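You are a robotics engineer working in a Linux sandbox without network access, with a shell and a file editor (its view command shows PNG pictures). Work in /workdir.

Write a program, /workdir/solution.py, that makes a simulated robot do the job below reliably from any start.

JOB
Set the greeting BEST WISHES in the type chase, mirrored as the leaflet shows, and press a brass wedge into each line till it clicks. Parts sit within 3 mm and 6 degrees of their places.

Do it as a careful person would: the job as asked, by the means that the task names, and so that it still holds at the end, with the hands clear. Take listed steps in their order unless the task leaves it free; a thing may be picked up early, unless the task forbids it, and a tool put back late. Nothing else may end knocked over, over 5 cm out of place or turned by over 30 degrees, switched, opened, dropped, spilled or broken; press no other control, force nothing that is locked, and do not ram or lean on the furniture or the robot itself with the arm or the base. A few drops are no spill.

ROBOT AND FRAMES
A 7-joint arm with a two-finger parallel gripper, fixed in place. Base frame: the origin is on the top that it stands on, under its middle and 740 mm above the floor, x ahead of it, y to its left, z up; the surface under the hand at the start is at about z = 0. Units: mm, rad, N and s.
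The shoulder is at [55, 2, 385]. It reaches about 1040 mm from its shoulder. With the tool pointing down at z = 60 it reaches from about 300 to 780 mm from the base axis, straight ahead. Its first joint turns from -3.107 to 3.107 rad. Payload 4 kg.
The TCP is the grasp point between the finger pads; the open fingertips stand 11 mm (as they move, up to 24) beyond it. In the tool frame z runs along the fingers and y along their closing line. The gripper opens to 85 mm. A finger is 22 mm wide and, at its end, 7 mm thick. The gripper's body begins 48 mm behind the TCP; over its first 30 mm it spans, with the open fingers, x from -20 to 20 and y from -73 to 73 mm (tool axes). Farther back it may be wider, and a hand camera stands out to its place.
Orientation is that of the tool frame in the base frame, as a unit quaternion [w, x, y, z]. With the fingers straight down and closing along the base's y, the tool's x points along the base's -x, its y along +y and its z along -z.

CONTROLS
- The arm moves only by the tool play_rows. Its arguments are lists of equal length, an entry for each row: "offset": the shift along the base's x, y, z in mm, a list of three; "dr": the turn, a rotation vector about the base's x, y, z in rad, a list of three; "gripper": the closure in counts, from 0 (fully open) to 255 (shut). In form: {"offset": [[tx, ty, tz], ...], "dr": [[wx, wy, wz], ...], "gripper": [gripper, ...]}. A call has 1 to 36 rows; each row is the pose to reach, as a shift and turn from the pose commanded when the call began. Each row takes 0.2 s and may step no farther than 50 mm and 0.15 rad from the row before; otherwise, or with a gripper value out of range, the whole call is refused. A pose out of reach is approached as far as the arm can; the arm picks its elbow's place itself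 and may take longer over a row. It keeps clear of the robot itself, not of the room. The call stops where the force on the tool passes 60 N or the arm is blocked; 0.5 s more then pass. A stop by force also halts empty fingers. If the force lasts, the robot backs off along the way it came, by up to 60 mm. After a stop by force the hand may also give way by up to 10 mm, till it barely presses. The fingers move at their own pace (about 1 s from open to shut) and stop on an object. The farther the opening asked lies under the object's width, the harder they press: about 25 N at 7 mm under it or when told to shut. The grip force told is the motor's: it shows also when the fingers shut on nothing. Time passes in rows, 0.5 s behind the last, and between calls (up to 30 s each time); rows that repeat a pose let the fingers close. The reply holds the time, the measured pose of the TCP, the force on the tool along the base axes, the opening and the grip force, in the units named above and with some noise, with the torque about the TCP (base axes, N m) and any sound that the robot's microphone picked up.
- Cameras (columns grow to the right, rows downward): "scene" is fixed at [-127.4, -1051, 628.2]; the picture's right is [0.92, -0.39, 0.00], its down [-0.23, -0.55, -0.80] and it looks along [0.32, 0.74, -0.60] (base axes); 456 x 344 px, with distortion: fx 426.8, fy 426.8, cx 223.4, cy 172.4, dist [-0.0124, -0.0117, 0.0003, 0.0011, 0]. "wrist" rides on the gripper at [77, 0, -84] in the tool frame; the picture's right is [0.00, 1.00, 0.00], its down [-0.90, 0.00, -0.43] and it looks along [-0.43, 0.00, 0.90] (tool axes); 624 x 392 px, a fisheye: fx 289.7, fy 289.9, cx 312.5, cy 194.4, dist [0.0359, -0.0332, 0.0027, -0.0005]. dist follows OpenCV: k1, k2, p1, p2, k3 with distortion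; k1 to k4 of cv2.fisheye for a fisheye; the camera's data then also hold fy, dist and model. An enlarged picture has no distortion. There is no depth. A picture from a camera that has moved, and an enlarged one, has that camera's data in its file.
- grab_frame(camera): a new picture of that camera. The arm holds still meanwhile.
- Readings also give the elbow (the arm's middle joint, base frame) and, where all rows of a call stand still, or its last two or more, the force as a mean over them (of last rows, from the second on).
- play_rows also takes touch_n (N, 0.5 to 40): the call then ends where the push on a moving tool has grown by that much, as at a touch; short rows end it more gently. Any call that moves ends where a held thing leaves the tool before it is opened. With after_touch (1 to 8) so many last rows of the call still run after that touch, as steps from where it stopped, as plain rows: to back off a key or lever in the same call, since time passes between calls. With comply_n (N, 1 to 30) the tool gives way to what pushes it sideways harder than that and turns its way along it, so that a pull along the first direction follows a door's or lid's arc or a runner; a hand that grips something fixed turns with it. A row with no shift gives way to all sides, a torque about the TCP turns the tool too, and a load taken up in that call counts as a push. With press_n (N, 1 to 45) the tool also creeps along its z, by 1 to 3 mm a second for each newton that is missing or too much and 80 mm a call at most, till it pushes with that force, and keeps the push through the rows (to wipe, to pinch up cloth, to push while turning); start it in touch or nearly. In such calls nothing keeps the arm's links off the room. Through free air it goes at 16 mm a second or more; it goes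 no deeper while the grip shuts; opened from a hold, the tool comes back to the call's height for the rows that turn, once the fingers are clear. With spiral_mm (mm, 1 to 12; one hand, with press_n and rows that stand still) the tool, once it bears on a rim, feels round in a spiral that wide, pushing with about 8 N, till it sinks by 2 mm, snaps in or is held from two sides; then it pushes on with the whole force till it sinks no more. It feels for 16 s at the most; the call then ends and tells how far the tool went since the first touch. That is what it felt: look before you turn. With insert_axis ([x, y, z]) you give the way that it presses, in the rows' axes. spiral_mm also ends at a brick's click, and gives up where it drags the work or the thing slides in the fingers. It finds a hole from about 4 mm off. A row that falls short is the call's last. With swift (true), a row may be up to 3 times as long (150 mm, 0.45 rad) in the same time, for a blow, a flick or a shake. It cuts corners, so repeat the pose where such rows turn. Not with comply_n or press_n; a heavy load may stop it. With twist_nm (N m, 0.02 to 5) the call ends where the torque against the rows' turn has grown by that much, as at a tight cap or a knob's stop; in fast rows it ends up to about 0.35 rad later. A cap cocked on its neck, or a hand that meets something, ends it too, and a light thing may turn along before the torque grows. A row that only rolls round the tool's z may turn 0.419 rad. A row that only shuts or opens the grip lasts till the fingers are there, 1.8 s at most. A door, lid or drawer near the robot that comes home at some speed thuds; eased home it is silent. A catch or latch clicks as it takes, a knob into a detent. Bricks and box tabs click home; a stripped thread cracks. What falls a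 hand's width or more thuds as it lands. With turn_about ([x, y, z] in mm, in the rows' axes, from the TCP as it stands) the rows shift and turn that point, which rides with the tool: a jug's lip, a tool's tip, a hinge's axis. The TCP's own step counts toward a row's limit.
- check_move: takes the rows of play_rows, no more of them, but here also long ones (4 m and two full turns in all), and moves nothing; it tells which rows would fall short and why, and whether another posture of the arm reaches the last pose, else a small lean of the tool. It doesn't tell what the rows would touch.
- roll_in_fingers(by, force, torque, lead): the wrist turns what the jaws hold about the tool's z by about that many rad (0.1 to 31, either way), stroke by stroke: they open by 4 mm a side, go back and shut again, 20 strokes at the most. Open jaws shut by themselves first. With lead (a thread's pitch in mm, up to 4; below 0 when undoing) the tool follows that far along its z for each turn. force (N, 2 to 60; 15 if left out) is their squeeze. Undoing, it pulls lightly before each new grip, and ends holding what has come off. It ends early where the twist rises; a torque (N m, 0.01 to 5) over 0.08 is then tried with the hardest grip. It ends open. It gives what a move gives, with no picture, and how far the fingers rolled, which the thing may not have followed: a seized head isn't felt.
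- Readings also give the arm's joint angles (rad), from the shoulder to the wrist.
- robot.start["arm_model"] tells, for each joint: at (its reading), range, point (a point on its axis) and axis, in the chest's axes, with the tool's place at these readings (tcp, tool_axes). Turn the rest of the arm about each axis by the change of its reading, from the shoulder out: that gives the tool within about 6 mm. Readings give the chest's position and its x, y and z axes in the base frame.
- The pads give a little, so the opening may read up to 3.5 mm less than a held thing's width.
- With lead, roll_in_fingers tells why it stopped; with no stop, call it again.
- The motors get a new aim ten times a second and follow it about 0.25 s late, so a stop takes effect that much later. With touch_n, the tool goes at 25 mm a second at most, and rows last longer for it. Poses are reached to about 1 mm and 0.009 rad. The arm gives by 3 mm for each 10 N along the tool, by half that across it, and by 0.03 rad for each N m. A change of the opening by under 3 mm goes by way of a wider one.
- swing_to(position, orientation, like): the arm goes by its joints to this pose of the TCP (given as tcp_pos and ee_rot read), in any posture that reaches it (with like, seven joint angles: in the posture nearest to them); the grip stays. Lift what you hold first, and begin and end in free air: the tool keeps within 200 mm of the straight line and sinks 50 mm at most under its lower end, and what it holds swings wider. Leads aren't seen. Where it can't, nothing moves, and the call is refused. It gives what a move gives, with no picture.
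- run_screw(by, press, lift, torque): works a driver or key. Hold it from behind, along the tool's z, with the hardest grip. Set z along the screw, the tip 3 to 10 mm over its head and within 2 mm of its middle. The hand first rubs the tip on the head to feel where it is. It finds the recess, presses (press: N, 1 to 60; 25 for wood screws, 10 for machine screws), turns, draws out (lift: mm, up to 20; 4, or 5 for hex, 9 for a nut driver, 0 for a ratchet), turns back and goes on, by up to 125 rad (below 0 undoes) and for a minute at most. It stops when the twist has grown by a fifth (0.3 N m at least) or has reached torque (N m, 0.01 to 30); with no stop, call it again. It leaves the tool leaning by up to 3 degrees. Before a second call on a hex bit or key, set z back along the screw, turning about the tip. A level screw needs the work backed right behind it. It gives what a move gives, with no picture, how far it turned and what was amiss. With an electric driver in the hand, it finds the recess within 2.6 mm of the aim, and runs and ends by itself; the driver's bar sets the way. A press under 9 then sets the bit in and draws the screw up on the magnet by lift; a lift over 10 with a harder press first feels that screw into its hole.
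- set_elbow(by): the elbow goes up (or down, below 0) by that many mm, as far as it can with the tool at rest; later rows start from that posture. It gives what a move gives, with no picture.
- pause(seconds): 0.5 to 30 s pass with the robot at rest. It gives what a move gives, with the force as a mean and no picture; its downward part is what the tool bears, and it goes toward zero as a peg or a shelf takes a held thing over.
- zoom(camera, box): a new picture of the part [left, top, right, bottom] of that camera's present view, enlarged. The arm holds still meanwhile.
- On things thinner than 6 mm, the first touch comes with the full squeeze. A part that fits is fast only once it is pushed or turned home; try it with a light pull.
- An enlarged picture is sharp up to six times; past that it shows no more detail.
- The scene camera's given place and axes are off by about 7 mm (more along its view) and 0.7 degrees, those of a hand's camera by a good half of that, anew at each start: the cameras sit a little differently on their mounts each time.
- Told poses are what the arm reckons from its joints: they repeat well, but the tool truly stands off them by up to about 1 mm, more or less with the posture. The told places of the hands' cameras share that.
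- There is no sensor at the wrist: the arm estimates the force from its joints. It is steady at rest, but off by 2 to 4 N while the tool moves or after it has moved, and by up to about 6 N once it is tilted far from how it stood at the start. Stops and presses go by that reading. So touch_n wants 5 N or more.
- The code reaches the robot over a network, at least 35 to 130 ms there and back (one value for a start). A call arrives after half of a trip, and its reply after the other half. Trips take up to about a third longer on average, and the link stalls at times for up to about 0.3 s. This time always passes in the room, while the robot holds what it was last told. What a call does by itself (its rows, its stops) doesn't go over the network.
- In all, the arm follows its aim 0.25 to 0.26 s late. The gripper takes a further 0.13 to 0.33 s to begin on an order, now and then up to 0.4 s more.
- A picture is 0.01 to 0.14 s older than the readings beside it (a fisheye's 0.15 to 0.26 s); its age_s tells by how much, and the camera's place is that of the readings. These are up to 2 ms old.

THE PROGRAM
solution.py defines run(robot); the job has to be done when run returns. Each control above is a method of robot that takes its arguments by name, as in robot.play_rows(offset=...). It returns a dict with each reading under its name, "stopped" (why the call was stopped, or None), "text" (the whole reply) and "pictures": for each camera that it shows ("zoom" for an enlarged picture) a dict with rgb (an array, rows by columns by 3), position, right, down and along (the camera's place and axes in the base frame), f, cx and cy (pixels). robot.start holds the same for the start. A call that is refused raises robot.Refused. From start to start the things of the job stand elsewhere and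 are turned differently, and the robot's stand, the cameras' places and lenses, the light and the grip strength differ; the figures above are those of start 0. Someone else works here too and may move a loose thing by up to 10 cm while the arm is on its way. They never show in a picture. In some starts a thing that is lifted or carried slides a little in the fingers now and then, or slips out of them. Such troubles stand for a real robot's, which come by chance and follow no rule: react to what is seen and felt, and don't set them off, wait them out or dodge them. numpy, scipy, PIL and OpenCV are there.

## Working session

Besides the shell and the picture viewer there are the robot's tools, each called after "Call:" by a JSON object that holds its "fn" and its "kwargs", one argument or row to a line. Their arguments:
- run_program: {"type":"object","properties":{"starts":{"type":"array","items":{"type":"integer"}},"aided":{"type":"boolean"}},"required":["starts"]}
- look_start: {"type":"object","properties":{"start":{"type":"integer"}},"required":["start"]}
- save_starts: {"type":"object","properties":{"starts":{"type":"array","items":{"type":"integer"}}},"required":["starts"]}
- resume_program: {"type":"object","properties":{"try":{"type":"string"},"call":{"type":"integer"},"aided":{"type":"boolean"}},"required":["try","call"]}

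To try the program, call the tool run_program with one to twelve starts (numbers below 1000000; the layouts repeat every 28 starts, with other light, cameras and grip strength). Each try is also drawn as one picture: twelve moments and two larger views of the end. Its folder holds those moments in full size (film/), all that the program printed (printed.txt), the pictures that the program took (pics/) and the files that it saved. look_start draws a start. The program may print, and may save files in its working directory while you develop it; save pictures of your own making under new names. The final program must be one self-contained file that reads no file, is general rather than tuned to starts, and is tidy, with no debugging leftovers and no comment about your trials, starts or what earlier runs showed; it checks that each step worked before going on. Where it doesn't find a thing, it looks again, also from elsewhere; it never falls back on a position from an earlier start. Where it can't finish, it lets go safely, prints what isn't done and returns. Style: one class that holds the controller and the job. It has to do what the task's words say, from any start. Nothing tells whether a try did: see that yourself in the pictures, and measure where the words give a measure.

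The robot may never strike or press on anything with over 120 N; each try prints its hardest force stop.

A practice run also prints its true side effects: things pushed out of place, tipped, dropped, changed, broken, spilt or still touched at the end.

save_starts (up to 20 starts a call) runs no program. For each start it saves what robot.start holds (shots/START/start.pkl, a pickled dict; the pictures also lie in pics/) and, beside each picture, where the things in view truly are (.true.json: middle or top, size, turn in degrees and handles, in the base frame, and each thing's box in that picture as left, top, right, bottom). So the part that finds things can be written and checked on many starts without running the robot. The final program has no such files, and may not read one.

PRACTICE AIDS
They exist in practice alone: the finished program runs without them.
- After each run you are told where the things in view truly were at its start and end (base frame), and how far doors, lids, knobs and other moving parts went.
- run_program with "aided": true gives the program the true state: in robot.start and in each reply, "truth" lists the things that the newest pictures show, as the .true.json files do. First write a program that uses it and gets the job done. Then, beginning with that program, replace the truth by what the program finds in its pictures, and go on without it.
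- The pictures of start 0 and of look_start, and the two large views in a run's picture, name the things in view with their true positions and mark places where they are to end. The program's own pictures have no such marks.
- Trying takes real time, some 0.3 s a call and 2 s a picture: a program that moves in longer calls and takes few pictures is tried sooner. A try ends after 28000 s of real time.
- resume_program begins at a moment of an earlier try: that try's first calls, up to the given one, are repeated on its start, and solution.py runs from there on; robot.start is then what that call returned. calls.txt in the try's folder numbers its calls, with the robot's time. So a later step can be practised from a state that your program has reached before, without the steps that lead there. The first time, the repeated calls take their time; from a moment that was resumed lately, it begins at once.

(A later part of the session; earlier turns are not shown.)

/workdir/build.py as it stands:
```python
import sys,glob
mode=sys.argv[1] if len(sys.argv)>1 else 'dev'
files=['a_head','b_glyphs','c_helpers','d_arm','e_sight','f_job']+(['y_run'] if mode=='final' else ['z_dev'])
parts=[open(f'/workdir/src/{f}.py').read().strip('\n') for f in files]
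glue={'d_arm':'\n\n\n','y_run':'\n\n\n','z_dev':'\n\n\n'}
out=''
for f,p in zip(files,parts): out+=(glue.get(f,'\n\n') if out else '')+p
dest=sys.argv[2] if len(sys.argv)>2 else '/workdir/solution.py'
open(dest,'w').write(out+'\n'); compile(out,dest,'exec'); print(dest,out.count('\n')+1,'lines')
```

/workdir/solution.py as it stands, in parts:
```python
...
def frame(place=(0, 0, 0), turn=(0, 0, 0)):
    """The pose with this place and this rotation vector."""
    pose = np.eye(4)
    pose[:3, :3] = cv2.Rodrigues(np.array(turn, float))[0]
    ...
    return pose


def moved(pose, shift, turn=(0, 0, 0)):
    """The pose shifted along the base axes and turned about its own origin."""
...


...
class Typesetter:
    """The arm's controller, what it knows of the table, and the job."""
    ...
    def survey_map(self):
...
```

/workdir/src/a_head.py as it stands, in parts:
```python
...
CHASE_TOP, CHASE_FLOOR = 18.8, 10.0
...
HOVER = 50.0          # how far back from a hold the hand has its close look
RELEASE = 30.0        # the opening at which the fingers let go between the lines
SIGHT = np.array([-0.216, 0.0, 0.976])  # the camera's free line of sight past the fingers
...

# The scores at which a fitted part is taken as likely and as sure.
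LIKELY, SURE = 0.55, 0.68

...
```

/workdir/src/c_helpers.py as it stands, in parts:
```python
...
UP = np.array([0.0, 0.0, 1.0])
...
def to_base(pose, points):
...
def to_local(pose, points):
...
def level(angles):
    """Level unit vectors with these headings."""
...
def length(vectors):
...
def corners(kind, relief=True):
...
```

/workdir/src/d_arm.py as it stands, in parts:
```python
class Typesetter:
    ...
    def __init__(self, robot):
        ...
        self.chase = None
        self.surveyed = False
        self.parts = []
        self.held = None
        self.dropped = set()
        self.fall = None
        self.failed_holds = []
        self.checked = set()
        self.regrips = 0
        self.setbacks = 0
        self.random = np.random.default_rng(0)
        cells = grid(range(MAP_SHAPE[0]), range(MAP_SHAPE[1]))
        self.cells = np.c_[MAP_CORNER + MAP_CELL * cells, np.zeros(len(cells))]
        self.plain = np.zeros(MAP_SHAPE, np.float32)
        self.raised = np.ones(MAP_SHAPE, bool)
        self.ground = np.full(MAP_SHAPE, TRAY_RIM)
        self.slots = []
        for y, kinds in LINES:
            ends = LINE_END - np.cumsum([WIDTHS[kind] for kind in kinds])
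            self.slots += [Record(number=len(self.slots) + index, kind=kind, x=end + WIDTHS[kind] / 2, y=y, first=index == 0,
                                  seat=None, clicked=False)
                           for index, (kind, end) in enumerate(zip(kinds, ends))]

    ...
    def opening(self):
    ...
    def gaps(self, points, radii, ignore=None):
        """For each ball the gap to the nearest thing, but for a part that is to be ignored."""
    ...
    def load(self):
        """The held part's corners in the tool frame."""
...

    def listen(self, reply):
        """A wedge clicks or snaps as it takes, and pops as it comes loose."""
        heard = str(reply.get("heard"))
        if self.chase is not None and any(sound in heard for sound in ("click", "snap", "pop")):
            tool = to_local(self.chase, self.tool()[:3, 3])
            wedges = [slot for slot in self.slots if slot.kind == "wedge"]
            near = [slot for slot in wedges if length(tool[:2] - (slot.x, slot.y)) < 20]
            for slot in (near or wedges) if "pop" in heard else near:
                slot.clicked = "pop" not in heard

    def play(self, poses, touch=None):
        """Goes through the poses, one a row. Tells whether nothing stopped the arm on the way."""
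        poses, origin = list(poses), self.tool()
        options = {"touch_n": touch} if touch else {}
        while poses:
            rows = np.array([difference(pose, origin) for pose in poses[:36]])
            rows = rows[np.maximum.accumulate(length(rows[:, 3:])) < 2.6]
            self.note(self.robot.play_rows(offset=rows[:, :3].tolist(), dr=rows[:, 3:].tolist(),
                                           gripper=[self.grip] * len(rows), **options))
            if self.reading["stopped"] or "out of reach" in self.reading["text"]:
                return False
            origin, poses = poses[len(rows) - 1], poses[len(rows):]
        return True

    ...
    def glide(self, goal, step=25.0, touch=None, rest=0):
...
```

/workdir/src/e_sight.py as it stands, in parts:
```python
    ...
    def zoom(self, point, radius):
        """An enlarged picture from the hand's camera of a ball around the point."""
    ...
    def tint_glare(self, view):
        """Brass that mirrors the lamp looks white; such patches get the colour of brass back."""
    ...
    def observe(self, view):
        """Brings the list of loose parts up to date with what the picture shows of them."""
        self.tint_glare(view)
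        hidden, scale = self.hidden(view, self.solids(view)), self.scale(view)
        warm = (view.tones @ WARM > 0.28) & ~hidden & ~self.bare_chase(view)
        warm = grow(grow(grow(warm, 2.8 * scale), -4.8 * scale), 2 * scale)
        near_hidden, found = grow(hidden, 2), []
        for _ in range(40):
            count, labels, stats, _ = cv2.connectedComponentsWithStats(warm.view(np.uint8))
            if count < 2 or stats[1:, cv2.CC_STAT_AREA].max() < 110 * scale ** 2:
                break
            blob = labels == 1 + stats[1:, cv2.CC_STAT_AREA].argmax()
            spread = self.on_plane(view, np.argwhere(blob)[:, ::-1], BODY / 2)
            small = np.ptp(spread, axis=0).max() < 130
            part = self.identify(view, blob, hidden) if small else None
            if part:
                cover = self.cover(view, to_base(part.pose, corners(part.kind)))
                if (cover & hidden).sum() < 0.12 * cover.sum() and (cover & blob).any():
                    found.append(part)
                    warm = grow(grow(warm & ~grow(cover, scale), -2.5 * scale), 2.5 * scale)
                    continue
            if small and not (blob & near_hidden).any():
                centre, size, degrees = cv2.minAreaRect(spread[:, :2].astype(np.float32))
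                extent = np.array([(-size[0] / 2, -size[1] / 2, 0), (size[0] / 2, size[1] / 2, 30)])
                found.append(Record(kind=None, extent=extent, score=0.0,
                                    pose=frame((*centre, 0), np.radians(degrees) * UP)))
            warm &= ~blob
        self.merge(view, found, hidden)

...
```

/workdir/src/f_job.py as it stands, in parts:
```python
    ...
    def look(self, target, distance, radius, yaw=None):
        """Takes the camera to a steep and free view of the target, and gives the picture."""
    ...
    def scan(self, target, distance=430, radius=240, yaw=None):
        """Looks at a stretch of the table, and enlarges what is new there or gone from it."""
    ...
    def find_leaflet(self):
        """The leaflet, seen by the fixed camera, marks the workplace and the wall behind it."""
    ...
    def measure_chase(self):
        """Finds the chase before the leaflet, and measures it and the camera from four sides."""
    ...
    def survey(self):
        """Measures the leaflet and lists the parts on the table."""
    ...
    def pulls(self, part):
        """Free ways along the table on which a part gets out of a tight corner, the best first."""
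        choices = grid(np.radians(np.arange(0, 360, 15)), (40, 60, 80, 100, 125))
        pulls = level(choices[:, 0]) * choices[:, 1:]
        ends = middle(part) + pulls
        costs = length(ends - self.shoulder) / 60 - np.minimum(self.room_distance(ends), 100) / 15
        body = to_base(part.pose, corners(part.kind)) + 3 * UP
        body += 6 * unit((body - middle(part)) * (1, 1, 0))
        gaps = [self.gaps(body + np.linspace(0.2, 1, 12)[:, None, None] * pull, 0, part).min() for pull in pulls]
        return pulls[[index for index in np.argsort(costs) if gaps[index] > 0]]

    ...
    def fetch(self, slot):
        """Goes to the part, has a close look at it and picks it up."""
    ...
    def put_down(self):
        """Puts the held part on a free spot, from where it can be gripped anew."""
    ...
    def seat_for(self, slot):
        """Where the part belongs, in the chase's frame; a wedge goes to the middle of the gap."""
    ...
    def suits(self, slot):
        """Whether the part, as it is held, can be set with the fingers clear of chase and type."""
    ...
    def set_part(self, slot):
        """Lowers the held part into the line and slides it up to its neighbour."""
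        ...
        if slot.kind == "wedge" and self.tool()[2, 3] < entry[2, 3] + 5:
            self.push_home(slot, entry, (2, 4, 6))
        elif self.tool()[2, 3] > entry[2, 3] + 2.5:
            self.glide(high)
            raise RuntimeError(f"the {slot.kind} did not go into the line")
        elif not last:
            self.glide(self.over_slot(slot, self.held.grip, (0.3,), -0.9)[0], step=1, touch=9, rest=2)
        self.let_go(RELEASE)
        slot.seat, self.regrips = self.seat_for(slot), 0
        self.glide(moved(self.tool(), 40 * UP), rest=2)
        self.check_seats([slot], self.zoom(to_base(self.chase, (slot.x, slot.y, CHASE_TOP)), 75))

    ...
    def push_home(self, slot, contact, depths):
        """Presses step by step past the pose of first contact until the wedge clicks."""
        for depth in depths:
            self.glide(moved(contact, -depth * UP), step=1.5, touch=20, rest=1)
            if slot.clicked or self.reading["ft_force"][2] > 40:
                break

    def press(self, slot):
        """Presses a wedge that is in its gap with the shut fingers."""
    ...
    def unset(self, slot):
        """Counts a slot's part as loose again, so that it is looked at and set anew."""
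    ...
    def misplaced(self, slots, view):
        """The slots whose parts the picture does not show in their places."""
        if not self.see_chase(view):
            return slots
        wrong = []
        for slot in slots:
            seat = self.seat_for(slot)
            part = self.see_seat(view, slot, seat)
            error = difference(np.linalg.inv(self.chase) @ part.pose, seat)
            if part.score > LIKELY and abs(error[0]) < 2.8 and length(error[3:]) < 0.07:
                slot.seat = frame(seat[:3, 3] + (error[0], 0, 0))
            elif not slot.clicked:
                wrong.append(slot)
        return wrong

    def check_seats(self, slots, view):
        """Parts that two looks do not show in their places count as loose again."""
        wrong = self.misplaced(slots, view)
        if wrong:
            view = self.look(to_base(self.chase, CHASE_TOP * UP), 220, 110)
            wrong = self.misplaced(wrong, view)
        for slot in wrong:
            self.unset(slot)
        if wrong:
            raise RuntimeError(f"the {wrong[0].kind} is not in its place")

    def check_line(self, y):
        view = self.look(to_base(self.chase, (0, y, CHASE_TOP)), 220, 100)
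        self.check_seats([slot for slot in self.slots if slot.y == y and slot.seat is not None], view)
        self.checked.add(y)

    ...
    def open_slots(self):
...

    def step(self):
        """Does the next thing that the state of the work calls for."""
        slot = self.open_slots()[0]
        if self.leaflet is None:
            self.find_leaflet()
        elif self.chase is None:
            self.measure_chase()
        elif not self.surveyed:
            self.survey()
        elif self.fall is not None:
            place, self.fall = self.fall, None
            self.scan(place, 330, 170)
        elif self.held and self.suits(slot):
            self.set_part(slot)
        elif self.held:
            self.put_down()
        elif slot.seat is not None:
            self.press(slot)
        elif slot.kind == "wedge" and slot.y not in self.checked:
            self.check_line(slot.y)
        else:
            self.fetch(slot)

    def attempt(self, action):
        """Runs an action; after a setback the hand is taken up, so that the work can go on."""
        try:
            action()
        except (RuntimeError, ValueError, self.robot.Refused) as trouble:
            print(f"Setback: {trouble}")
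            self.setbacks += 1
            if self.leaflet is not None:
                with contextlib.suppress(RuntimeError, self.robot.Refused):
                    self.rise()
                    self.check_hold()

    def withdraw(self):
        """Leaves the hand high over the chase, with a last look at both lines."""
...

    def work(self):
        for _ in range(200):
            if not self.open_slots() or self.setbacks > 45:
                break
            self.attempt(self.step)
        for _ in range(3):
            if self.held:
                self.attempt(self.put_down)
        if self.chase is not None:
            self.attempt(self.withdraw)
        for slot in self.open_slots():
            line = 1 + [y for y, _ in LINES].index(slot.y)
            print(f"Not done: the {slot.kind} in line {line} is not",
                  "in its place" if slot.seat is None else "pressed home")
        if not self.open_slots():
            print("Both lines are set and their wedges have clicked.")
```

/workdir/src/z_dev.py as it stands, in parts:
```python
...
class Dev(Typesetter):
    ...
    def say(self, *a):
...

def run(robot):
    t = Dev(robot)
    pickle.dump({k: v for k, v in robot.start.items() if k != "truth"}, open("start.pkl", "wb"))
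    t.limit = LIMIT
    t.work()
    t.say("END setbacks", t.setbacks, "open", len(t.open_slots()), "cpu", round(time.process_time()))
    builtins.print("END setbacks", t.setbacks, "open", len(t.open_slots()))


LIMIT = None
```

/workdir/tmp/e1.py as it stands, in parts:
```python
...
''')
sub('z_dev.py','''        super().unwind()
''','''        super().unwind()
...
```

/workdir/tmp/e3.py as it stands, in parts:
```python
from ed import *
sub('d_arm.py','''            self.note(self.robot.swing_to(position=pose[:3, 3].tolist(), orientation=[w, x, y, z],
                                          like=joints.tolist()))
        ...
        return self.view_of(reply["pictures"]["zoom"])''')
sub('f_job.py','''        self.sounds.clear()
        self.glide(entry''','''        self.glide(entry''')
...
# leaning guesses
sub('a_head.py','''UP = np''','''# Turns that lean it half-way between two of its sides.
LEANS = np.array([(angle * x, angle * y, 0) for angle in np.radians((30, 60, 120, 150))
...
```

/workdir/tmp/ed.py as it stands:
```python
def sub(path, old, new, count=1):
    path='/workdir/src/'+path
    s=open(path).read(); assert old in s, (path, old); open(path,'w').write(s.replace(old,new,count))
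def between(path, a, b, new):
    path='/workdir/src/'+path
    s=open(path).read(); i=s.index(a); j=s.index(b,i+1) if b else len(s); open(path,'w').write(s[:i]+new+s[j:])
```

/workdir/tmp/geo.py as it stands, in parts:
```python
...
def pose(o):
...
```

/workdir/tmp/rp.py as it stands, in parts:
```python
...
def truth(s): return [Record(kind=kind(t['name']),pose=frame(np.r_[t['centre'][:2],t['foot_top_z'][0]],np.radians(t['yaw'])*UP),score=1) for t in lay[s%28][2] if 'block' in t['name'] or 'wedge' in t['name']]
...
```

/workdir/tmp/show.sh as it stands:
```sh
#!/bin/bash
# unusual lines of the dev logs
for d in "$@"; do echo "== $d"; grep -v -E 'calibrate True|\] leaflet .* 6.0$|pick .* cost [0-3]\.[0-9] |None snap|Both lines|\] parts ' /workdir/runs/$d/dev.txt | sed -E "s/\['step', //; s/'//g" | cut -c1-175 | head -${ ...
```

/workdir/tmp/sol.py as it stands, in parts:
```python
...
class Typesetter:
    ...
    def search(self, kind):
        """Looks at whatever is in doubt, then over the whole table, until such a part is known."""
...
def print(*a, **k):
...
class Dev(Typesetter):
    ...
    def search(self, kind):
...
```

```bash
cd /workdir/tmp && cat > e4.py <<'E'
from ed import *
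between('d_arm.py','    def listen(self, reply):','    def play(','''    def listen(self, reply):
        """A wedge clicks or snaps as it takes, and pops as it comes loose."""
        heard = str(reply.get("heard"))
        if self.chase is None or not any(sound in heard for sound in ("click", "snap", "pop")):
            return
        tool = to_local(self.chase, self.tool()[:3, 3])[:2]
        wedges = sorted((slot for slot in self.slots if slot.kind == "wedge"),
                        key=lambda slot: length(tool - (slot.x, slot.y)))
        if "click" in heard or "snap" in heard:
            wedges[0].clicked = length(tool - (wedges[0].x, wedges[0].y)) < 20
        if "pop" in heard:
            for slot in wedges:
                slot.clicked = False

''')
sub('a_head.py','RELEASE = 30.0 ','RELEASE = 28.5 ')
sub('f_job.py','''        body = to_base(part.pose, corners(part.kind)) + 3 * UP
''','''        around = (ends * (1, 1, 0))[:, None] + 32 * level(np.arange(12) * np.pi / 6) + 6 * UP
        costs += 1.5 * (self.gaps(around, 0, part).min(1) < 0)
        body = to_base(part.pose, corners(part.kind)) + 3 * UP
''')
sub('f_job.py','''        wrong = []
        for slot in slots:
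''','''        self.tint_glare(view)
        wrong = []
        for slot in slots:
''')
sub('f_job.py','if part.score > LIKELY and abs(error[0])','if part.score > SEATED and abs(error[0])')
sub('a_head.py','''# The scores at which a fitted part is taken as likely and as sure.
LIKELY, SURE = 0.55, 0.68''','''# The scores at which a fitted part is taken as being in its seat, as likely and as sure.
SEATED, LIKELY, SURE = 0.45, 0.55, 0.68''')
between('f_job.py','    def check_seats(','    def check_line(','''    def check_seats(self, slots, view):
        """Parts that looks from several sides do not show in their places count as loose again."""
        wrong = self.misplaced(slots, view)
        for y in (0, -110, -60):
            if wrong:
                self.look(to_base(self.chase, (self.random.uniform(-1, 1) * y, y, CHASE_TOP)), 220, 60)
                wrong = self.misplaced(wrong, self.zoom(to_base(self.chase, CHASE_TOP * UP), 110))
        for slot in wrong:
            self.unset(slot)
        if wrong:
            raise RuntimeError(f"the {wrong[0].kind} is not in its place")

''')
between('f_job.py','    def step(self):','    def attempt(','''    def step(self):
        """Does the next thing that the state of the work calls for."""
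        empty = [slot for slot in self.slots if slot.seat is None]
        loose = [slot for slot in self.open_slots() if slot.seat is not None]
        if self.leaflet is None:
            self.find_leaflet()
        elif self.chase is None:
            self.measure_chase()
        elif not self.surveyed:
            self.survey()
        elif self.fall is not None:
            place, self.fall = self.fall, None
            self.scan(place, 330, 170)
        elif self.held and empty and self.suits(empty[0]):
            self.set_part(empty[0])
        elif self.held:
            self.put_down()
        elif loose:
            self.press(loose[0])
        elif not empty:
            self.withdraw()
            self.finished = not self.open_slots()
        elif empty[0].kind == "wedge" and empty[0].y not in self.checked:
            self.check_line(empty[0].y)
        else:
            self.fetch(empty[0])

''')
between('f_job.py','    def work(self):','        for slot in self.open_slots():\n            line =','''    def work(self):
        for _ in range(200):
            if not self.finished and self.setbacks <= 45:
                self.attempt(self.step)
        for _ in range(3):
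            if self.held:
                self.attempt(self.put_down)
        if self.chase is not None and not self.finished:
            self.attempt(self.withdraw)
''')
sub('d_arm.py','''        self.regrips = 0
''','''        self.finished = False
        self.regrips = 0
''')
E
python3 e4.py; grep -n "def press" -A22 ../src/f_job.py
```

```text
493:    def press(self, slot):
494-        """Presses a wedge that is in its gap with the shut fingers."""
495-        seat = self.chase @ slot.seat
496-        hands = [seat @ tool_poses([-6, 0, BODY + fingertip(0), yaw, 0, 0])[0] for yaw in (0, np.pi)]
497-        hands.sort(key=lambda hand: self.posture(hand[None])[1][0])
498-        contact = hands[self.travel(*[moved(hand, 30 * UP) for hand in hands])]
499-        self.set_opening(0)
500-        self.glide(contact, step=5, touch=10)
501-        self.push_home(slot, self.tool(), (3, 6, 9, 12, 14))
502-        self.glide(moved(contact, 30 * UP))
503-        if not slot.clicked:
504-            self.setbacks += 2
505-            self.unset(slot)
506-            self.checked.discard(slot.y)
507-            raise RuntimeError("the wedge did not click")
508-
509-    def unset(self, slot):
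510-        """Counts a slot's part as loose again, so that it is looked at and set anew."""
511-        self.parts.append(Record(kind=slot.kind, pose=self.chase @ slot.seat, score=0.0))
512-        self.dropped.add(slot.kind)
513-        self.fall = to_base(self.chase, slot.seat[:3, 3])
514-        slot.seat, slot.clicked = None, False
515-
```

```bash
cd /workdir/tmp && cat > e5.py <<'E'
from ed import *
sub('d_arm.py','''        """A wedge clicks or snaps as it takes, and pops as it comes loose."""''','''        """A wedge clicks or snaps as it takes. A pop means that one of them has come loose."""''')
sub('d_arm.py','''                slot.clicked = False

''','''                slot.doubted, slot.clicked = slot.doubted or slot.clicked, False

''')
sub('d_arm.py','seat=None, clicked=False)','seat=None, clicked=False, doubted=False)')
sub('f_job.py','''        self.glide(moved(contact, 30 * UP))
        if not slot.clicked:
''','''        firm = self.reading["ft_force"][2] > 10 and abs(self.tool()[2, 3] - contact[2, 3]) < 3
        slot.clicked, slot.doubted = slot.clicked or slot.doubted and firm, False
        self.glide(moved(contact, 30 * UP))
        if not slot.clicked and not slot.doubted:
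''')
sub('f_job.py','''        """Presses a wedge that is in its gap with the shut fingers."""''','''        """Presses a wedge with the shut fingers; one that is still fast does not click again."""''')
sub('f_job.py','slot.seat, slot.clicked = None, False','slot.seat, slot.clicked, slot.doubted = None, False, False')
sub('f_job.py','self.reading["ft_force"][2] > 40','self.reading["ft_force"][2] > 25')
sub('f_job.py','self.push_home(slot, self.tool(), (3, 6, 9, 12, 14))','self.push_home(slot, self.tool(), (3, 5, 7, 9, 12, 15))')
sub('f_job.py','''            if part.score > SEATED and abs(error[0]) < 2.8 and length(error[3:]) < 0.07:
                slot.seat = frame(seat[:3, 3] + (error[0], 0, 0))
            elif not slot.clicked:
                wrong.append(slot)
''','''            leeway = 4.0 if slot.clicked or slot.doubted else 2.8
            if part.score > SEATED and abs(error[0]) < leeway and length(error[3:]) < 0.025 * leeway:
                slot.seat = frame(seat[:3, 3] + (error[0] * (slot.kind != "wedge"), 0, 0))
            else:
                wrong.append(slot)
''')
sub('f_job.py','''        slot.seat, self.regrips = self.seat_for(slot), 0
''','''        slot.seat, self.regrips = self.seat_for(slot), 0
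''')
# dev: resume support
sub('z_dev.py','''def run(robot):
    t = Dev(robot)
''','''def resumed(robot, run, index):
    class R:
        start = pickle.load(open(f"/workdir/runs/{run}/start.pkl", "rb"))
    t = Dev(R)
    t.robot, t.reading = robot, robot.start
    with open(f"/workdir/runs/{run}/views.pkl", "rb") as f:
        for _ in range(index + 1):
            e = pickle.load(f)
    for k, v in e["state"].items():
        setattr(t, k, v)
    for slot in t.slots:
        slot.doubted = getattr(slot, "doubted", False)
    t.plain = cv2.imdecode(e["maps"], 0).astype(np.float32) - 1
    t.survey_map()
    t.surveyed = True
    t.grip = int(round(3 * (85 - (t.held.width - 8 if t.held else t.opening()))))
    return t


def run(robot):
    t = resumed(robot, *RESUME) if RESUME else Dev(robot)
    exec(HOOK)
''')
sub('z_dev.py','''LIMIT = None''','''LIMIT = None
RESUME = None
HOOK = ""''')
E
python3 e5.py; cd ..; python3 build.py dev; cat >> solution.py <<'E'
RESUME = ("017_start44", 127)
HOOK = "t.listen({'heard':'pop'})"
E
tail -4 runs/017_start44/calls.txt
```

```text
/workdir/solution.py 2027 lines
415 511.2 s zoom
416 513.1 s play_rows
417 514.6 s play_rows
418 514.7 s zoom
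```

Call:
{"fn": "resume_program", "kwargs": {
  "try": "017_start44",
  "call": 417
}}

```text
start 44: the program ran to its end; ended at 521 s after 48 calls; force stops 0; side effects: none; picture: runs/018_start44/film.png
truly, at the start (base frame, mm): type chase middle [614.0, 243.0, 10.0], turned -134.0 degrees; flower block middle [563.0, 425.0, 12.0], turned 119.0 degrees; letter b block middle [563.0, 332.0, 12.0], turned -74.0 degrees; letter e block middle [750.0, 334.0, 16.0], turned 145.0 degrees; letter s block middle [588.0, 98.0, 12.0], turned 97.0 degrees; letter t block middle [794.0, 547.0, 12.0], turned -36.0 degrees; flower block middle [508.0, 157.0, 12.0], turned -166.0 degrees; letter w block middle [737.0, 191.0, 12.0], turned 115.0 degrees; letter i block middle [408.0, 35.0, 16.0], turned 26.0 degrees; letter s block middle [474.0, 128.0, 12.0], turned 55.0 degrees; letter h block middle [803.0, 259.0, 16.0], turned 71.0 degrees; letter e block middle [340.0, 89.0, 16.0], turned -158.0 degrees; letter s block middle [437.0, 261.0, 12.0], turned -159.0 degrees; brass wedge middle [477.0, 215.0, 11.0], turned 166.0 degrees; brass wedge middle [246.0, 271.0, 11.0], turned 68.0 degrees; cream type tray middle [412.0, 41.0, 6.0], turned -134.0 degrees
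truly, at the end (base frame, mm): type chase middle [614.0, 243.0, 10.0], turned -134.0 degrees; flower block middle [593.0, 188.0, 22.0], turned -134.0 degrees; letter b block middle [607.0, 202.0, 22.0], turned -134.0 degrees; letter e block middle [615.0, 276.0, 22.0], turned -134.0 degrees; letter s block middle [588.0, 247.0, 22.0], turned -134.0 degrees; letter t block middle [643.0, 241.0, 22.0], turned -134.0 degrees; flower block middle [658.0, 255.0, 22.0], turned -134.0 degrees; letter w block middle [564.0, 222.0, 22.0], turned -134.0 degrees; letter i block middle [578.0, 237.0, 22.0], turned 46.0 degrees; letter s block middle [627.0, 287.0, 22.0], turned -133.0 degrees; letter h block middle [601.0, 261.0, 22.0], turned -134.0 degrees; letter e block middle [619.0, 215.0, 22.0], turned -134.0 degrees; letter s block middle [631.0, 227.0, 22.0], turned -134.0 degrees; brass wedge middle [670.0, 268.0, 21.0], turned -133.0 degrees; brass wedge middle [638.0, 299.0, 21.0], turned 46.0 degrees; letter r block middle [420.0, 92.0, 16.0], turned -126.0 degrees
END setbacks 47 open 2
```

```bash
cd /workdir; ls runs | tail -3; sed -E 's/^\[[^]]*\] *//' runs/018_start44/dev.txt | cut -c1-200 | uniq -c | head -20; head -8 runs/018_start44/calls.txt; tail -5 runs/018_start44/calls.txt
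```

```text
017_start53
017_start63
018_start44
      1 press
      1 Setback: -1 is not a number from 0 to 255
      1 press
      1 Setback: -1 is not a number from 0 to 255
      1 press
      1 Setback: -1 is not a number from 0 to 255
      1 press
      1 Setback: -1 is not a number from 0 to 255
      1 press
      1 Setback: -1 is not a number from 0 to 255
      1 press
      1 Setback: -1 is not a number from 0 to 255
      1 press
      1 Setback: -1 is not a number from 0 to 255
      1 press
      1 Setback: -1 is not a number from 0 to 255
      1 press
      1 Setback: -1 is not a number from 0 to 255
      1 press
      1 Setback: -1 is not a number from 0 to 255
1 1.3 s play_rows
2 1.4 s grab_frame
3 7.5 s play_rows
4 11.7 s play_rows
5 14.3 s play_rows
6 14.3 s zoom
7 16.5 s play_rows
8 16.6 s zoom
414 511.1 s play_rows
415 511.2 s zoom
416 513.1 s play_rows
417 514.6 s play_rows
418 516.8 s set_elbow
```

```bash
cd /workdir && sed -i 's/    t.grip = int(round(3 \* (85 - (t.held.width - 8 if t.held else t.opening()))))/    t.grip = max(0, int(round(3 * (85 - (t.held.width - 8 if t.held else t.opening())))))/' src/z_dev.py && python3 build.py dev && cat >> solution.py <<'E'
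RESUME = ("017_start44", 127)
HOOK = "t.listen({'heard':'pop'})"
E
```

```text
/workdir/solution.py 2027 lines
```

Call:
{"fn": "resume_program", "kwargs": {
  "try": "017_start44",
  "call": 417
}}

```text
start 44: the program ran to its end; ended at 540 s after 16 calls; force stops 0; side effects: none; picture: runs/019_start44/film.png
truly, at the start (base frame, mm): type chase middle [614.0, 243.0, 10.0], turned -134.0 degrees; flower block middle [563.0, 425.0, 12.0], turned 119.0 degrees; letter b block middle [563.0, 332.0, 12.0], turned -74.0 degrees; letter e block middle [750.0, 334.0, 16.0], turned 145.0 degrees; letter s block middle [588.0, 98.0, 12.0], turned 97.0 degrees; letter t block middle [794.0, 547.0, 12.0], turned -36.0 degrees; flower block middle [508.0, 157.0, 12.0], turned -166.0 degrees; letter w block middle [737.0, 191.0, 12.0], turned 115.0 degrees; letter i block middle [408.0, 35.0, 16.0], turned 26.0 degrees; letter s block middle [474.0, 128.0, 12.0], turned 55.0 degrees; letter h block middle [803.0, 259.0, 16.0], turned 71.0 degrees; letter e block middle [340.0, 89.0, 16.0], turned -158.0 degrees; letter s block middle [437.0, 261.0, 12.0], turned -159.0 degrees; brass wedge middle [477.0, 215.0, 11.0], turned 166.0 degrees; brass wedge middle [246.0, 271.0, 11.0], turned 68.0 degrees; cream type tray middle [412.0, 41.0, 6.0], turned -134.0 degrees
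truly, at the end (base frame, mm): type chase middle [614.0, 243.0, 10.0], turned -134.0 degrees; flower block middle [593.0, 188.0, 22.0], turned -134.0 degrees; letter b block middle [607.0, 202.0, 22.0], turned -134.0 degrees; letter e block middle [615.0, 276.0, 22.0], turned -134.0 degrees; letter s block middle [588.0, 247.0, 22.0], turned -134.0 degrees; letter t block middle [643.0, 241.0, 22.0], turned -134.0 degrees; flower block middle [658.0, 255.0, 22.0], turned -134.0 degrees; letter w block middle [564.0, 222.0, 22.0], turned -134.0 degrees; letter i block middle [578.0, 237.0, 22.0], turned 46.0 degrees; letter s block middle [627.0, 287.0, 22.0], turned -133.0 degrees; letter h block middle [601.0, 261.0, 22.0], turned -134.0 degrees; letter e block middle [619.0, 215.0, 22.0], turned -134.0 degrees; letter s block middle [631.0, 227.0, 22.0], turned -134.0 degrees; brass wedge middle [670.0, 268.0, 21.0], turned -133.0 degrees; brass wedge middle [638.0, 299.0, 21.0], turned 46.0 degrees; letter r block middle [420.0, 92.0, 16.0], turned -126.0 degrees
END setbacks 0 open 0
```

```bash
cd /workdir && cut -c1-170 runs/019_start44/dev.txt | head -30
```

```text
[515s #0] press
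[524s #0]   ! None snap F [-2.4, -2.7, 4.4] at [675.3, 273.0, 54.9] w 0.0  ['press', 'press', 'push_home', 'glide']
[525s #0] press
[540s #1]   seat S [0.3, 0.1, -0.3] [0.4, 0.0, -0.7] 0.74 0.75
[540s #1]   seat S [0.5, -0.2, -0.2] [-0.2, -0.1, -0.9] 0.74 0.73
[540s #1]   seat S [-0.1, 0.2, -0.0] [-0.2, 0.2, 0.6] 0.81 0.7
Both lines are set and their wedges have clicked.
[540s #1] END setbacks 0 open 0 cpu 1
```

```bash
cd /workdir/tmp && cat > moved.py <<'E'
"""parts that were first picked far from their start places"""
from rp import *
import re,os
for run in sys.argv[1:]:
    s=int(run.split('start')[1]); tr=truth(s); out=[]; again=set()
    for line in open(f'/workdir/runs/{run}/dev.txt'):
        m=re.match(r'\[(\d+)s #\d+\] (pick|drag) (\w+) \[([-\d.]+), ([-\d.]+)',line)
        if m:
            k=m[3]; p=np.array([float(m[4]),float(m[5])])
            d=min(length(t.pose[:2,3]-p) for t in tr if t.kind==k)
            if d>4 and k not in again: out.append((m[1],k,round(d)))
            again.discard(k)
            if m[2]=='drag': again.add(k)
        m=re.search(r'put_down (\w+)$|the (\w+) slipped|hold of the (\w+)',line)
        if m: again.add(m[1] or m[2] or m[3])
    print(run,out)
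E
python3 moved.py $(cd ../runs; ls -d 011_* 012_* 014_* 017_*)
```

```text
011_start1 []
011_start23 []
012_start11 []
012_start19 []
012_start24 []
012_start27 []
014_start11 []
014_start24 []
017_start31 []
017_start37 []
017_start44 []
017_start49 []
017_start53 []
017_start63 []
```

```bash
cd /workdir/tmp && cat > e6.py <<'E'
from ed import *
sub('z_dev.py','''    def press(self, slot):''','''    repressed = False
    corrupt = ()

    def withdraw(self):
        if not self.repressed and not self.open_slots():
            self.repressed = True
            self.listen({"heard": "pop"})
            for slot in self.open_slots():
                Typesetter.press(self, slot)
        super().withdraw()

    def fetch(self, slot):
        if slot.number in self.corrupt:
            self.corrupt = [n for n in self.corrupt if n != slot.number]
            rng = np.random.default_rng(slot.number)
            if slot.number % 2:
                self.say("CORRUPT chase")
                self.chase = moved(self.chase, 85 * level(rng.uniform(0, 6.28)), 0.25 * UP)
            else:
                self.say("CORRUPT", slot.kind)
                for part in self.parts:
                    if part.kind == slot.kind:
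                        part.pose = moved(part.pose, 95 * level(rng.uniform(0, 6.28)), 0.5 * UP)
        super().fetch(slot)

    def press(self, slot):''')
E
python3 e6.py; cd ..; sed -i 's/|None snap|Both lines/|None snap.*set_part|Both lines|put_down (flower|wedge|[A-Z])$|  seat [A-Z] .* 0\\.[6-9][0-9]* 0\\.[6-9][0-9]*$|seat wedge \\[-?[012]\\..* 0\\.[89][0-9]* (0\\.[89][0-9]*|1.0)$|unwound \\[[^]]*, 1\\.2[0-9]*, [^],]*\\]/' tmp/show.sh; python3 build.py dev; echo 'HOOK = "t.corrupt=[0,3,4,8,9]"' >> solution.py
```

```text
/workdir/solution.py 2052 lines
```

Call:
{"fn": "run_program", "kwargs": {
  "starts": [2,4]
}}

```text
start 2: the program ran to its end; ended at 1172 s after 968 calls; force stops 0; side effects: none; picture: runs/020_start2/film.png
truly, at the start (base frame, mm): type chase middle [173.0, -420.0, 10.0], turned 28.0 degrees; flower block middle [21.0, -347.0, 12.0], turned 97.0 degrees; letter b block middle [190.0, -756.0, 12.0], turned 46.0 degrees; letter e block middle [345.0, -452.0, 12.0], turned -152.0 degrees; letter s block middle [4.0, -423.0, 12.0], turned -117.0 degrees; letter t block middle [254.0, -245.0, 16.0], turned 79.0 degrees; flower block middle [20.0, -675.0, 12.0], turned -116.0 degrees; letter w block middle [317.0, -386.0, 12.0], turned -88.0 degrees; letter i block middle [478.0, -623.0, 12.0], turned 49.0 degrees; letter s block middle [158.0, -556.0, 16.0], turned -121.0 degrees; letter h block middle [282.0, -135.0, 16.0], turned -107.0 degrees; letter e block middle [68.0, -573.0, 12.0], turned -108.0 degrees; letter s block middle [41.0, -308.0, 12.0], turned -92.0 degrees; brass wedge middle [240.0, -153.0, 15.0], turned 137.0 degrees; brass wedge middle [298.0, -435.0, 11.0], turned 37.0 degrees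; greeting leaflet middle [482.0, -308.0, 133.0], turned -93.0 degrees
truly, at the end (base frame, mm): type chase middle [173.0, -420.0, 10.0], turned 28.0 degrees; flower block middle [211.0, -375.0, 22.0], turned 28.0 degrees; letter b block middle [193.0, -384.0, 22.0], turned 28.0 degrees; letter e block middle [81.0, -521.0, 12.0], turned 120.0 degrees; letter s block middle [162.0, -400.0, 22.0], turned 28.0 degrees; letter t block middle [146.0, -408.0, 22.0], turned 28.0 degrees; flower block middle [128.0, -419.0, 22.0], turned -152.0 degrees; letter w block middle [227.0, -417.0, 22.0], turned 28.0 degrees; letter i block middle [257.0, -263.0, 10.0], turned -179.0 degrees; letter s block middle [155.0, -565.0, 16.0], turned -120.0 degrees; letter h block middle [282.0, -135.0, 16.0], turned -107.0 degrees; letter e block middle [177.0, -392.0, 22.0], turned 28.0 degrees; letter s block middle [41.0, -308.0, 12.0], turned -92.0 degrees; brass wedge middle [240.0, -153.0, 15.0], turned 137.0 degrees; brass wedge middle [112.0, -427.0, 21.0], turned 27.0 degrees; letter r block middle [196.0, -596.0, 16.0], turned -80.0 degrees
END setbacks 53 open 6

start 4: the program ran to its end; ended at 1419 s after 911 calls; force stops 0; side effects: none; picture: runs/020_start4/film.png
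truly, at the start (base frame, mm): type chase middle [393.0, -206.0, 10.0], turned -52.0 degrees; flower block middle [369.0, 49.0, 16.0], turned 85.0 degrees; letter b block middle [736.0, -328.0, 12.0], turned -2.0 degrees; letter e block middle [529.0, 26.0, 12.0], turned 80.0 degrees; letter s block middle [546.0, -97.0, 12.0], turned 129.0 degrees; letter t block middle [294.0, -103.0, 12.0], turned -122.0 degrees; flower block middle [917.0, -152.0, 12.0], turned 39.0 degrees; letter w block middle [515.0, -52.0, 12.0], turned -66.0 degrees; letter i block middle [625.0, -82.0, 12.0], turned 13.0 degrees; letter s block middle [428.0, -76.0, 12.0], turned -45.0 degrees; letter h block middle [209.0, 131.0, 12.0], turned 89.0 degrees; letter e block middle [506.0, -126.0, 12.0], turned 173.0 degrees; letter s block middle [454.0, 11.0, 12.0], turned -29.0 degrees; brass wedge middle [473.0, 270.0, 11.0], turned -91.0 degrees; brass wedge middle [573.0, -348.0, 11.0], turned 77.0 degrees; letter r block middle [626.0, -205.0, 16.0], turned -37.0 degrees
truly, at the end (base frame, mm): type chase middle [393.0, -206.0, 10.0], turned -52.0 degrees; flower block middle [444.0, -235.0, 22.0], turned -52.0 degrees; letter b block middle [432.0, -219.0, 22.0], turned -52.0 degrees; letter e block middle [361.0, -200.0, 22.0], turned -52.0 degrees; letter s block middle [351.0, -187.0, 22.0], turned -52.0 degrees; letter t block middle [400.0, -177.0, 22.0], turned -52.0 degrees; flower block middle [387.0, -161.0, 22.0], turned -52.0 degrees; letter w block middle [406.0, -259.0, 22.0], turned -52.0 degrees; letter i block middle [393.0, -242.0, 22.0], turned -52.0 degrees; letter s block middle [385.0, -231.0, 22.0], turned -52.0 degrees; letter h block middle [373.0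, -216.0, 22.0], turned -52.0 degrees; letter e block middle [421.0, -205.0, 22.0], turned -52.0 degrees; letter s block middle [411.0, -192.0, 22.0], turned -52.0 degrees; brass wedge middle [341.0, -174.0, 21.0], turned 128.0 degrees; brass wedge middle [376.0, -147.0, 21.0], turned 127.0 degrees; letter r block middle [626.0, -205.0, 16.0], turned -37.0 degrees
END setbacks 46 open 1
```

```bash
cd /workdir; N=50 tmp/show.sh 020_start2 020_start4 | cut -c1-150
```

```text
== 020_start2
[59s #55] CORRUPT flower
Setback: the flower is not where it was
[106s #65] pick B [189.9, -755.1, -0.1] yaw 45.8 tilt 0.3 score 0.8 cost 4.7 open 35 tool [-44.0, 20.0, 0.0]
[119s #68]   ! stopped in row 3: touch None F [1.5, 0.4, 2.2] at [235.8, -517.0, 33.1] w 18.8  put_down, put_down, glide]
[177s #76] CORRUPT chase
[196s #77] pick wedge [297.4, -434.0, -0.3] yaw -143.1 tilt 0.1 score 0.83 cost 4.0 open 30 tool [-53.0, -0.0, 0.0]
[202s #78]   hold True [-2.1, 0.2, 2.1] [-0.0, 0.1, 0.1] w 14.0
[208s #80]   ! stopped in row 2: touch None F [-0.3, 0.9, 1.3] at [261.1, -541.8, 42.3] w 14.0  put_down, put_down, glide]
[227s #81] pick E [344.8, -451.5, -0.1] yaw -152.2 tilt 0.1 score 0.76 cost 4.2 open 40 tool [28.0, -0.0, 0.0]
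[259s #85]   chase True [-85.7, 17.2, 1.0] [0.0, 0.1, -14.4]
Setback: the hand finds no room at the W
[290s #93] CORRUPT T
Setback: the T is not where it was
[310s #98] unwind [-0.161, 0.258, 0.503, 2.229, 0.019, 0.52, -0.688]
Setback: there is no clear way
Setback: the flower is not where it was
[414s #115]   hold True [5.5, 0.1, -8.9] [-0.0, 0.5, 0.1] w 23.9
[474s #126] CORRUPT I
Setback: the I is not where it was
[494s #133] pick I [478.0, -621.8, -0.1] yaw 49.5 tilt 0.1 score 0.84 cost 4.7 open 28 tool [-40.0, 20.0, 0.0]
[509s #136]   ! stopped in row 1: touch None F [0.2, -0.8, 4.6] at [253.6, -281.3, 42.3] w 12.0  put_down, put_down, glide]
[522s #137] unwind [-1.028, 0.684, -0.089, 2.187, -2.929, -0.276, 2.588]
Setback: the I is not where it was
[545s #143] search I
[552s #149] unwind [-1.384, 0.744, -0.065, 1.751, 0.199, 0.452, -0.394]
[577s #157] unwind [-2.759, 0.368, 0.555, 2.152, -3.039, -1.011, 0.63]
Setback: the I is not where it was
[658s #218] search I
Setback: the I is not where it was
[702s #251] search I
Setback: no I is found
[800s #321] search I
[829s #329]   chase True [6.6, 790.7, -0.0] [-0.0, -0.0, -117.8]
[841s #338]   chase True [703.4, 366.7, -2.1] [-0.0, 0.0, 116.3]
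Setback: no I is found
[926s #390] search I
Setback: no I is found
[1055s #468] search I
Setback: no I is found
[1172s #554]   seat S [0.1, 0.4, -0.3] [0.2, 0.0, -0.1] 0.76 0.55
[1172s #554]   seat flower [0.0, -0.3, -0.1] [0.3, 0.1, -0.1] 0.76 0.66
Not done: the I in line 2 is not in its place
Not done: the S in line 2 is not in its place
Not done: the H in line 2 is not in its place
Not done: the E in line 2 is not in its place
Not done: the S in line 2 is not in its place
Not done: the wedge in line 2 is not in its place
[1172s #554] END setbacks 53 open 6 cpu 161
== 020_start4
[51s #65] CORRUPT flower
Setback: the flower is not where it was
[80s #73]   hold True [0.7, 0.6, 2.6] [0.0, -1.1, -0.1] w 24.1
[98s #75] pick B [736.1, -328.6, -0.1] yaw -1.9 tilt 0.1 score 0.81 cost 5.1 open 43 tool [-12.0, 10.0, -0.0]
[159s #86] CORRUPT chase
[183s #88]   chase True [-30.9, -79.0, -0.6] [0.0, -0.0, -14.3]
Setback: the S is not where it was
[197s #94]   hold True [0.9, 0.5, -1.9] [0.0, 0.6, 0.0] w 24.1
[209s #95] CORRUPT T
Setback: the S is not where it was
Setback: the flower is not where it was
[275s #113] pick flower [918.5, -152.1, -0.2] yaw 39.0 tilt 0.1 score 0.84 cost 6.7 open 43 tool [29.0, 60.0, -0.0]
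[281s #114]   hold True [0.1, 0.8, -2.8] [0.0, -0.6, -0.1] w 24.1
[373s #129] CORRUPT I
Setback: the I is not where it was
[408s #140] CORRUPT chase
[420s #142]   chase True [-83.2, 13.4, -0.3] [0.0, -0.0, -14.2]
[440s #147] pick H [208.1, 130.4, -0.1] yaw 88.7 tilt 0.6 score 0.85 cost 5.2 open 40 tool [-91.0, 30.0, -0.0]
[473s #151] unwind [0.466, 0.75, 0.33, 2.196, 2.36, -0.311, -1.028]
[494s #153]   hold True [0.2, 0.7, 2.1] [-0.0, -0.7, -0.0] w 24.1
[580s #165] pick wedge [473.3, 270.3, -0.2] yaw -90.8 tilt 0.4 score 0.83 cost 4.9 open 30 tool [179.0, -10.0, -0.0]
[586s #166]   hold True [-0.4, 0.6, 2.4] [0.1, 0.4, -0.0] w 14.0
[628s #172]   ! stopped in row 6: touch None F [-0.6, 0.2, 2.7] at [372.8, -142.9, 55.1] w 0.0  [withdraw, press, push_home, glide]
[630s #172]   ! stopped in row 7: touch None F [-0.3, -0.2, 2.1] at [372.9, -142.4, 55.2] w 0.0  [withdraw, press, push_home, glide]
[632s #172]   ! stopped in row 7: touch None F [-1.4, 1.4, 3.0] at [372.8, -142.7, 55.2] w 0.0  [withdraw, press, push_home, glide]
[634s #172]   ! stopped in row 7: touch None F [-0.1, 0.2, 1.7] at [372.7, -142.5, 55.2] w 0.0  [withdraw, press, push_home, glide]
Setback: the wedge did not click
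[639s #177] press
Setback: the wedge is not where it was
Setback: the wedge is not where it was
Setback: the wedge is not where it was
Setback: the wedge is not where it was
Setback: the wedge is not where it was
Setback: the wedge is not where it was
Setback: the wedge is not where it was
Setback: the wedge is not where it was
Setback: the wedge is not where it was
Setback: the wedge is not where it was
Setback: the wedge is not where it was
Setback: the wedge is not where it was
Setback: the wedge is not where it was
Setback: the wedge is not where it was
Setback: the wedge is not where it was
Setback: the wedge is not where it was
Setback: the wedge is not where it was
Setback: the wedge is not where it was
Setback: the wedge is not where it was
Setback: the wedge is not where it was
Setback: the wedge is not where it was
Setback: the wedge is not where it was
```

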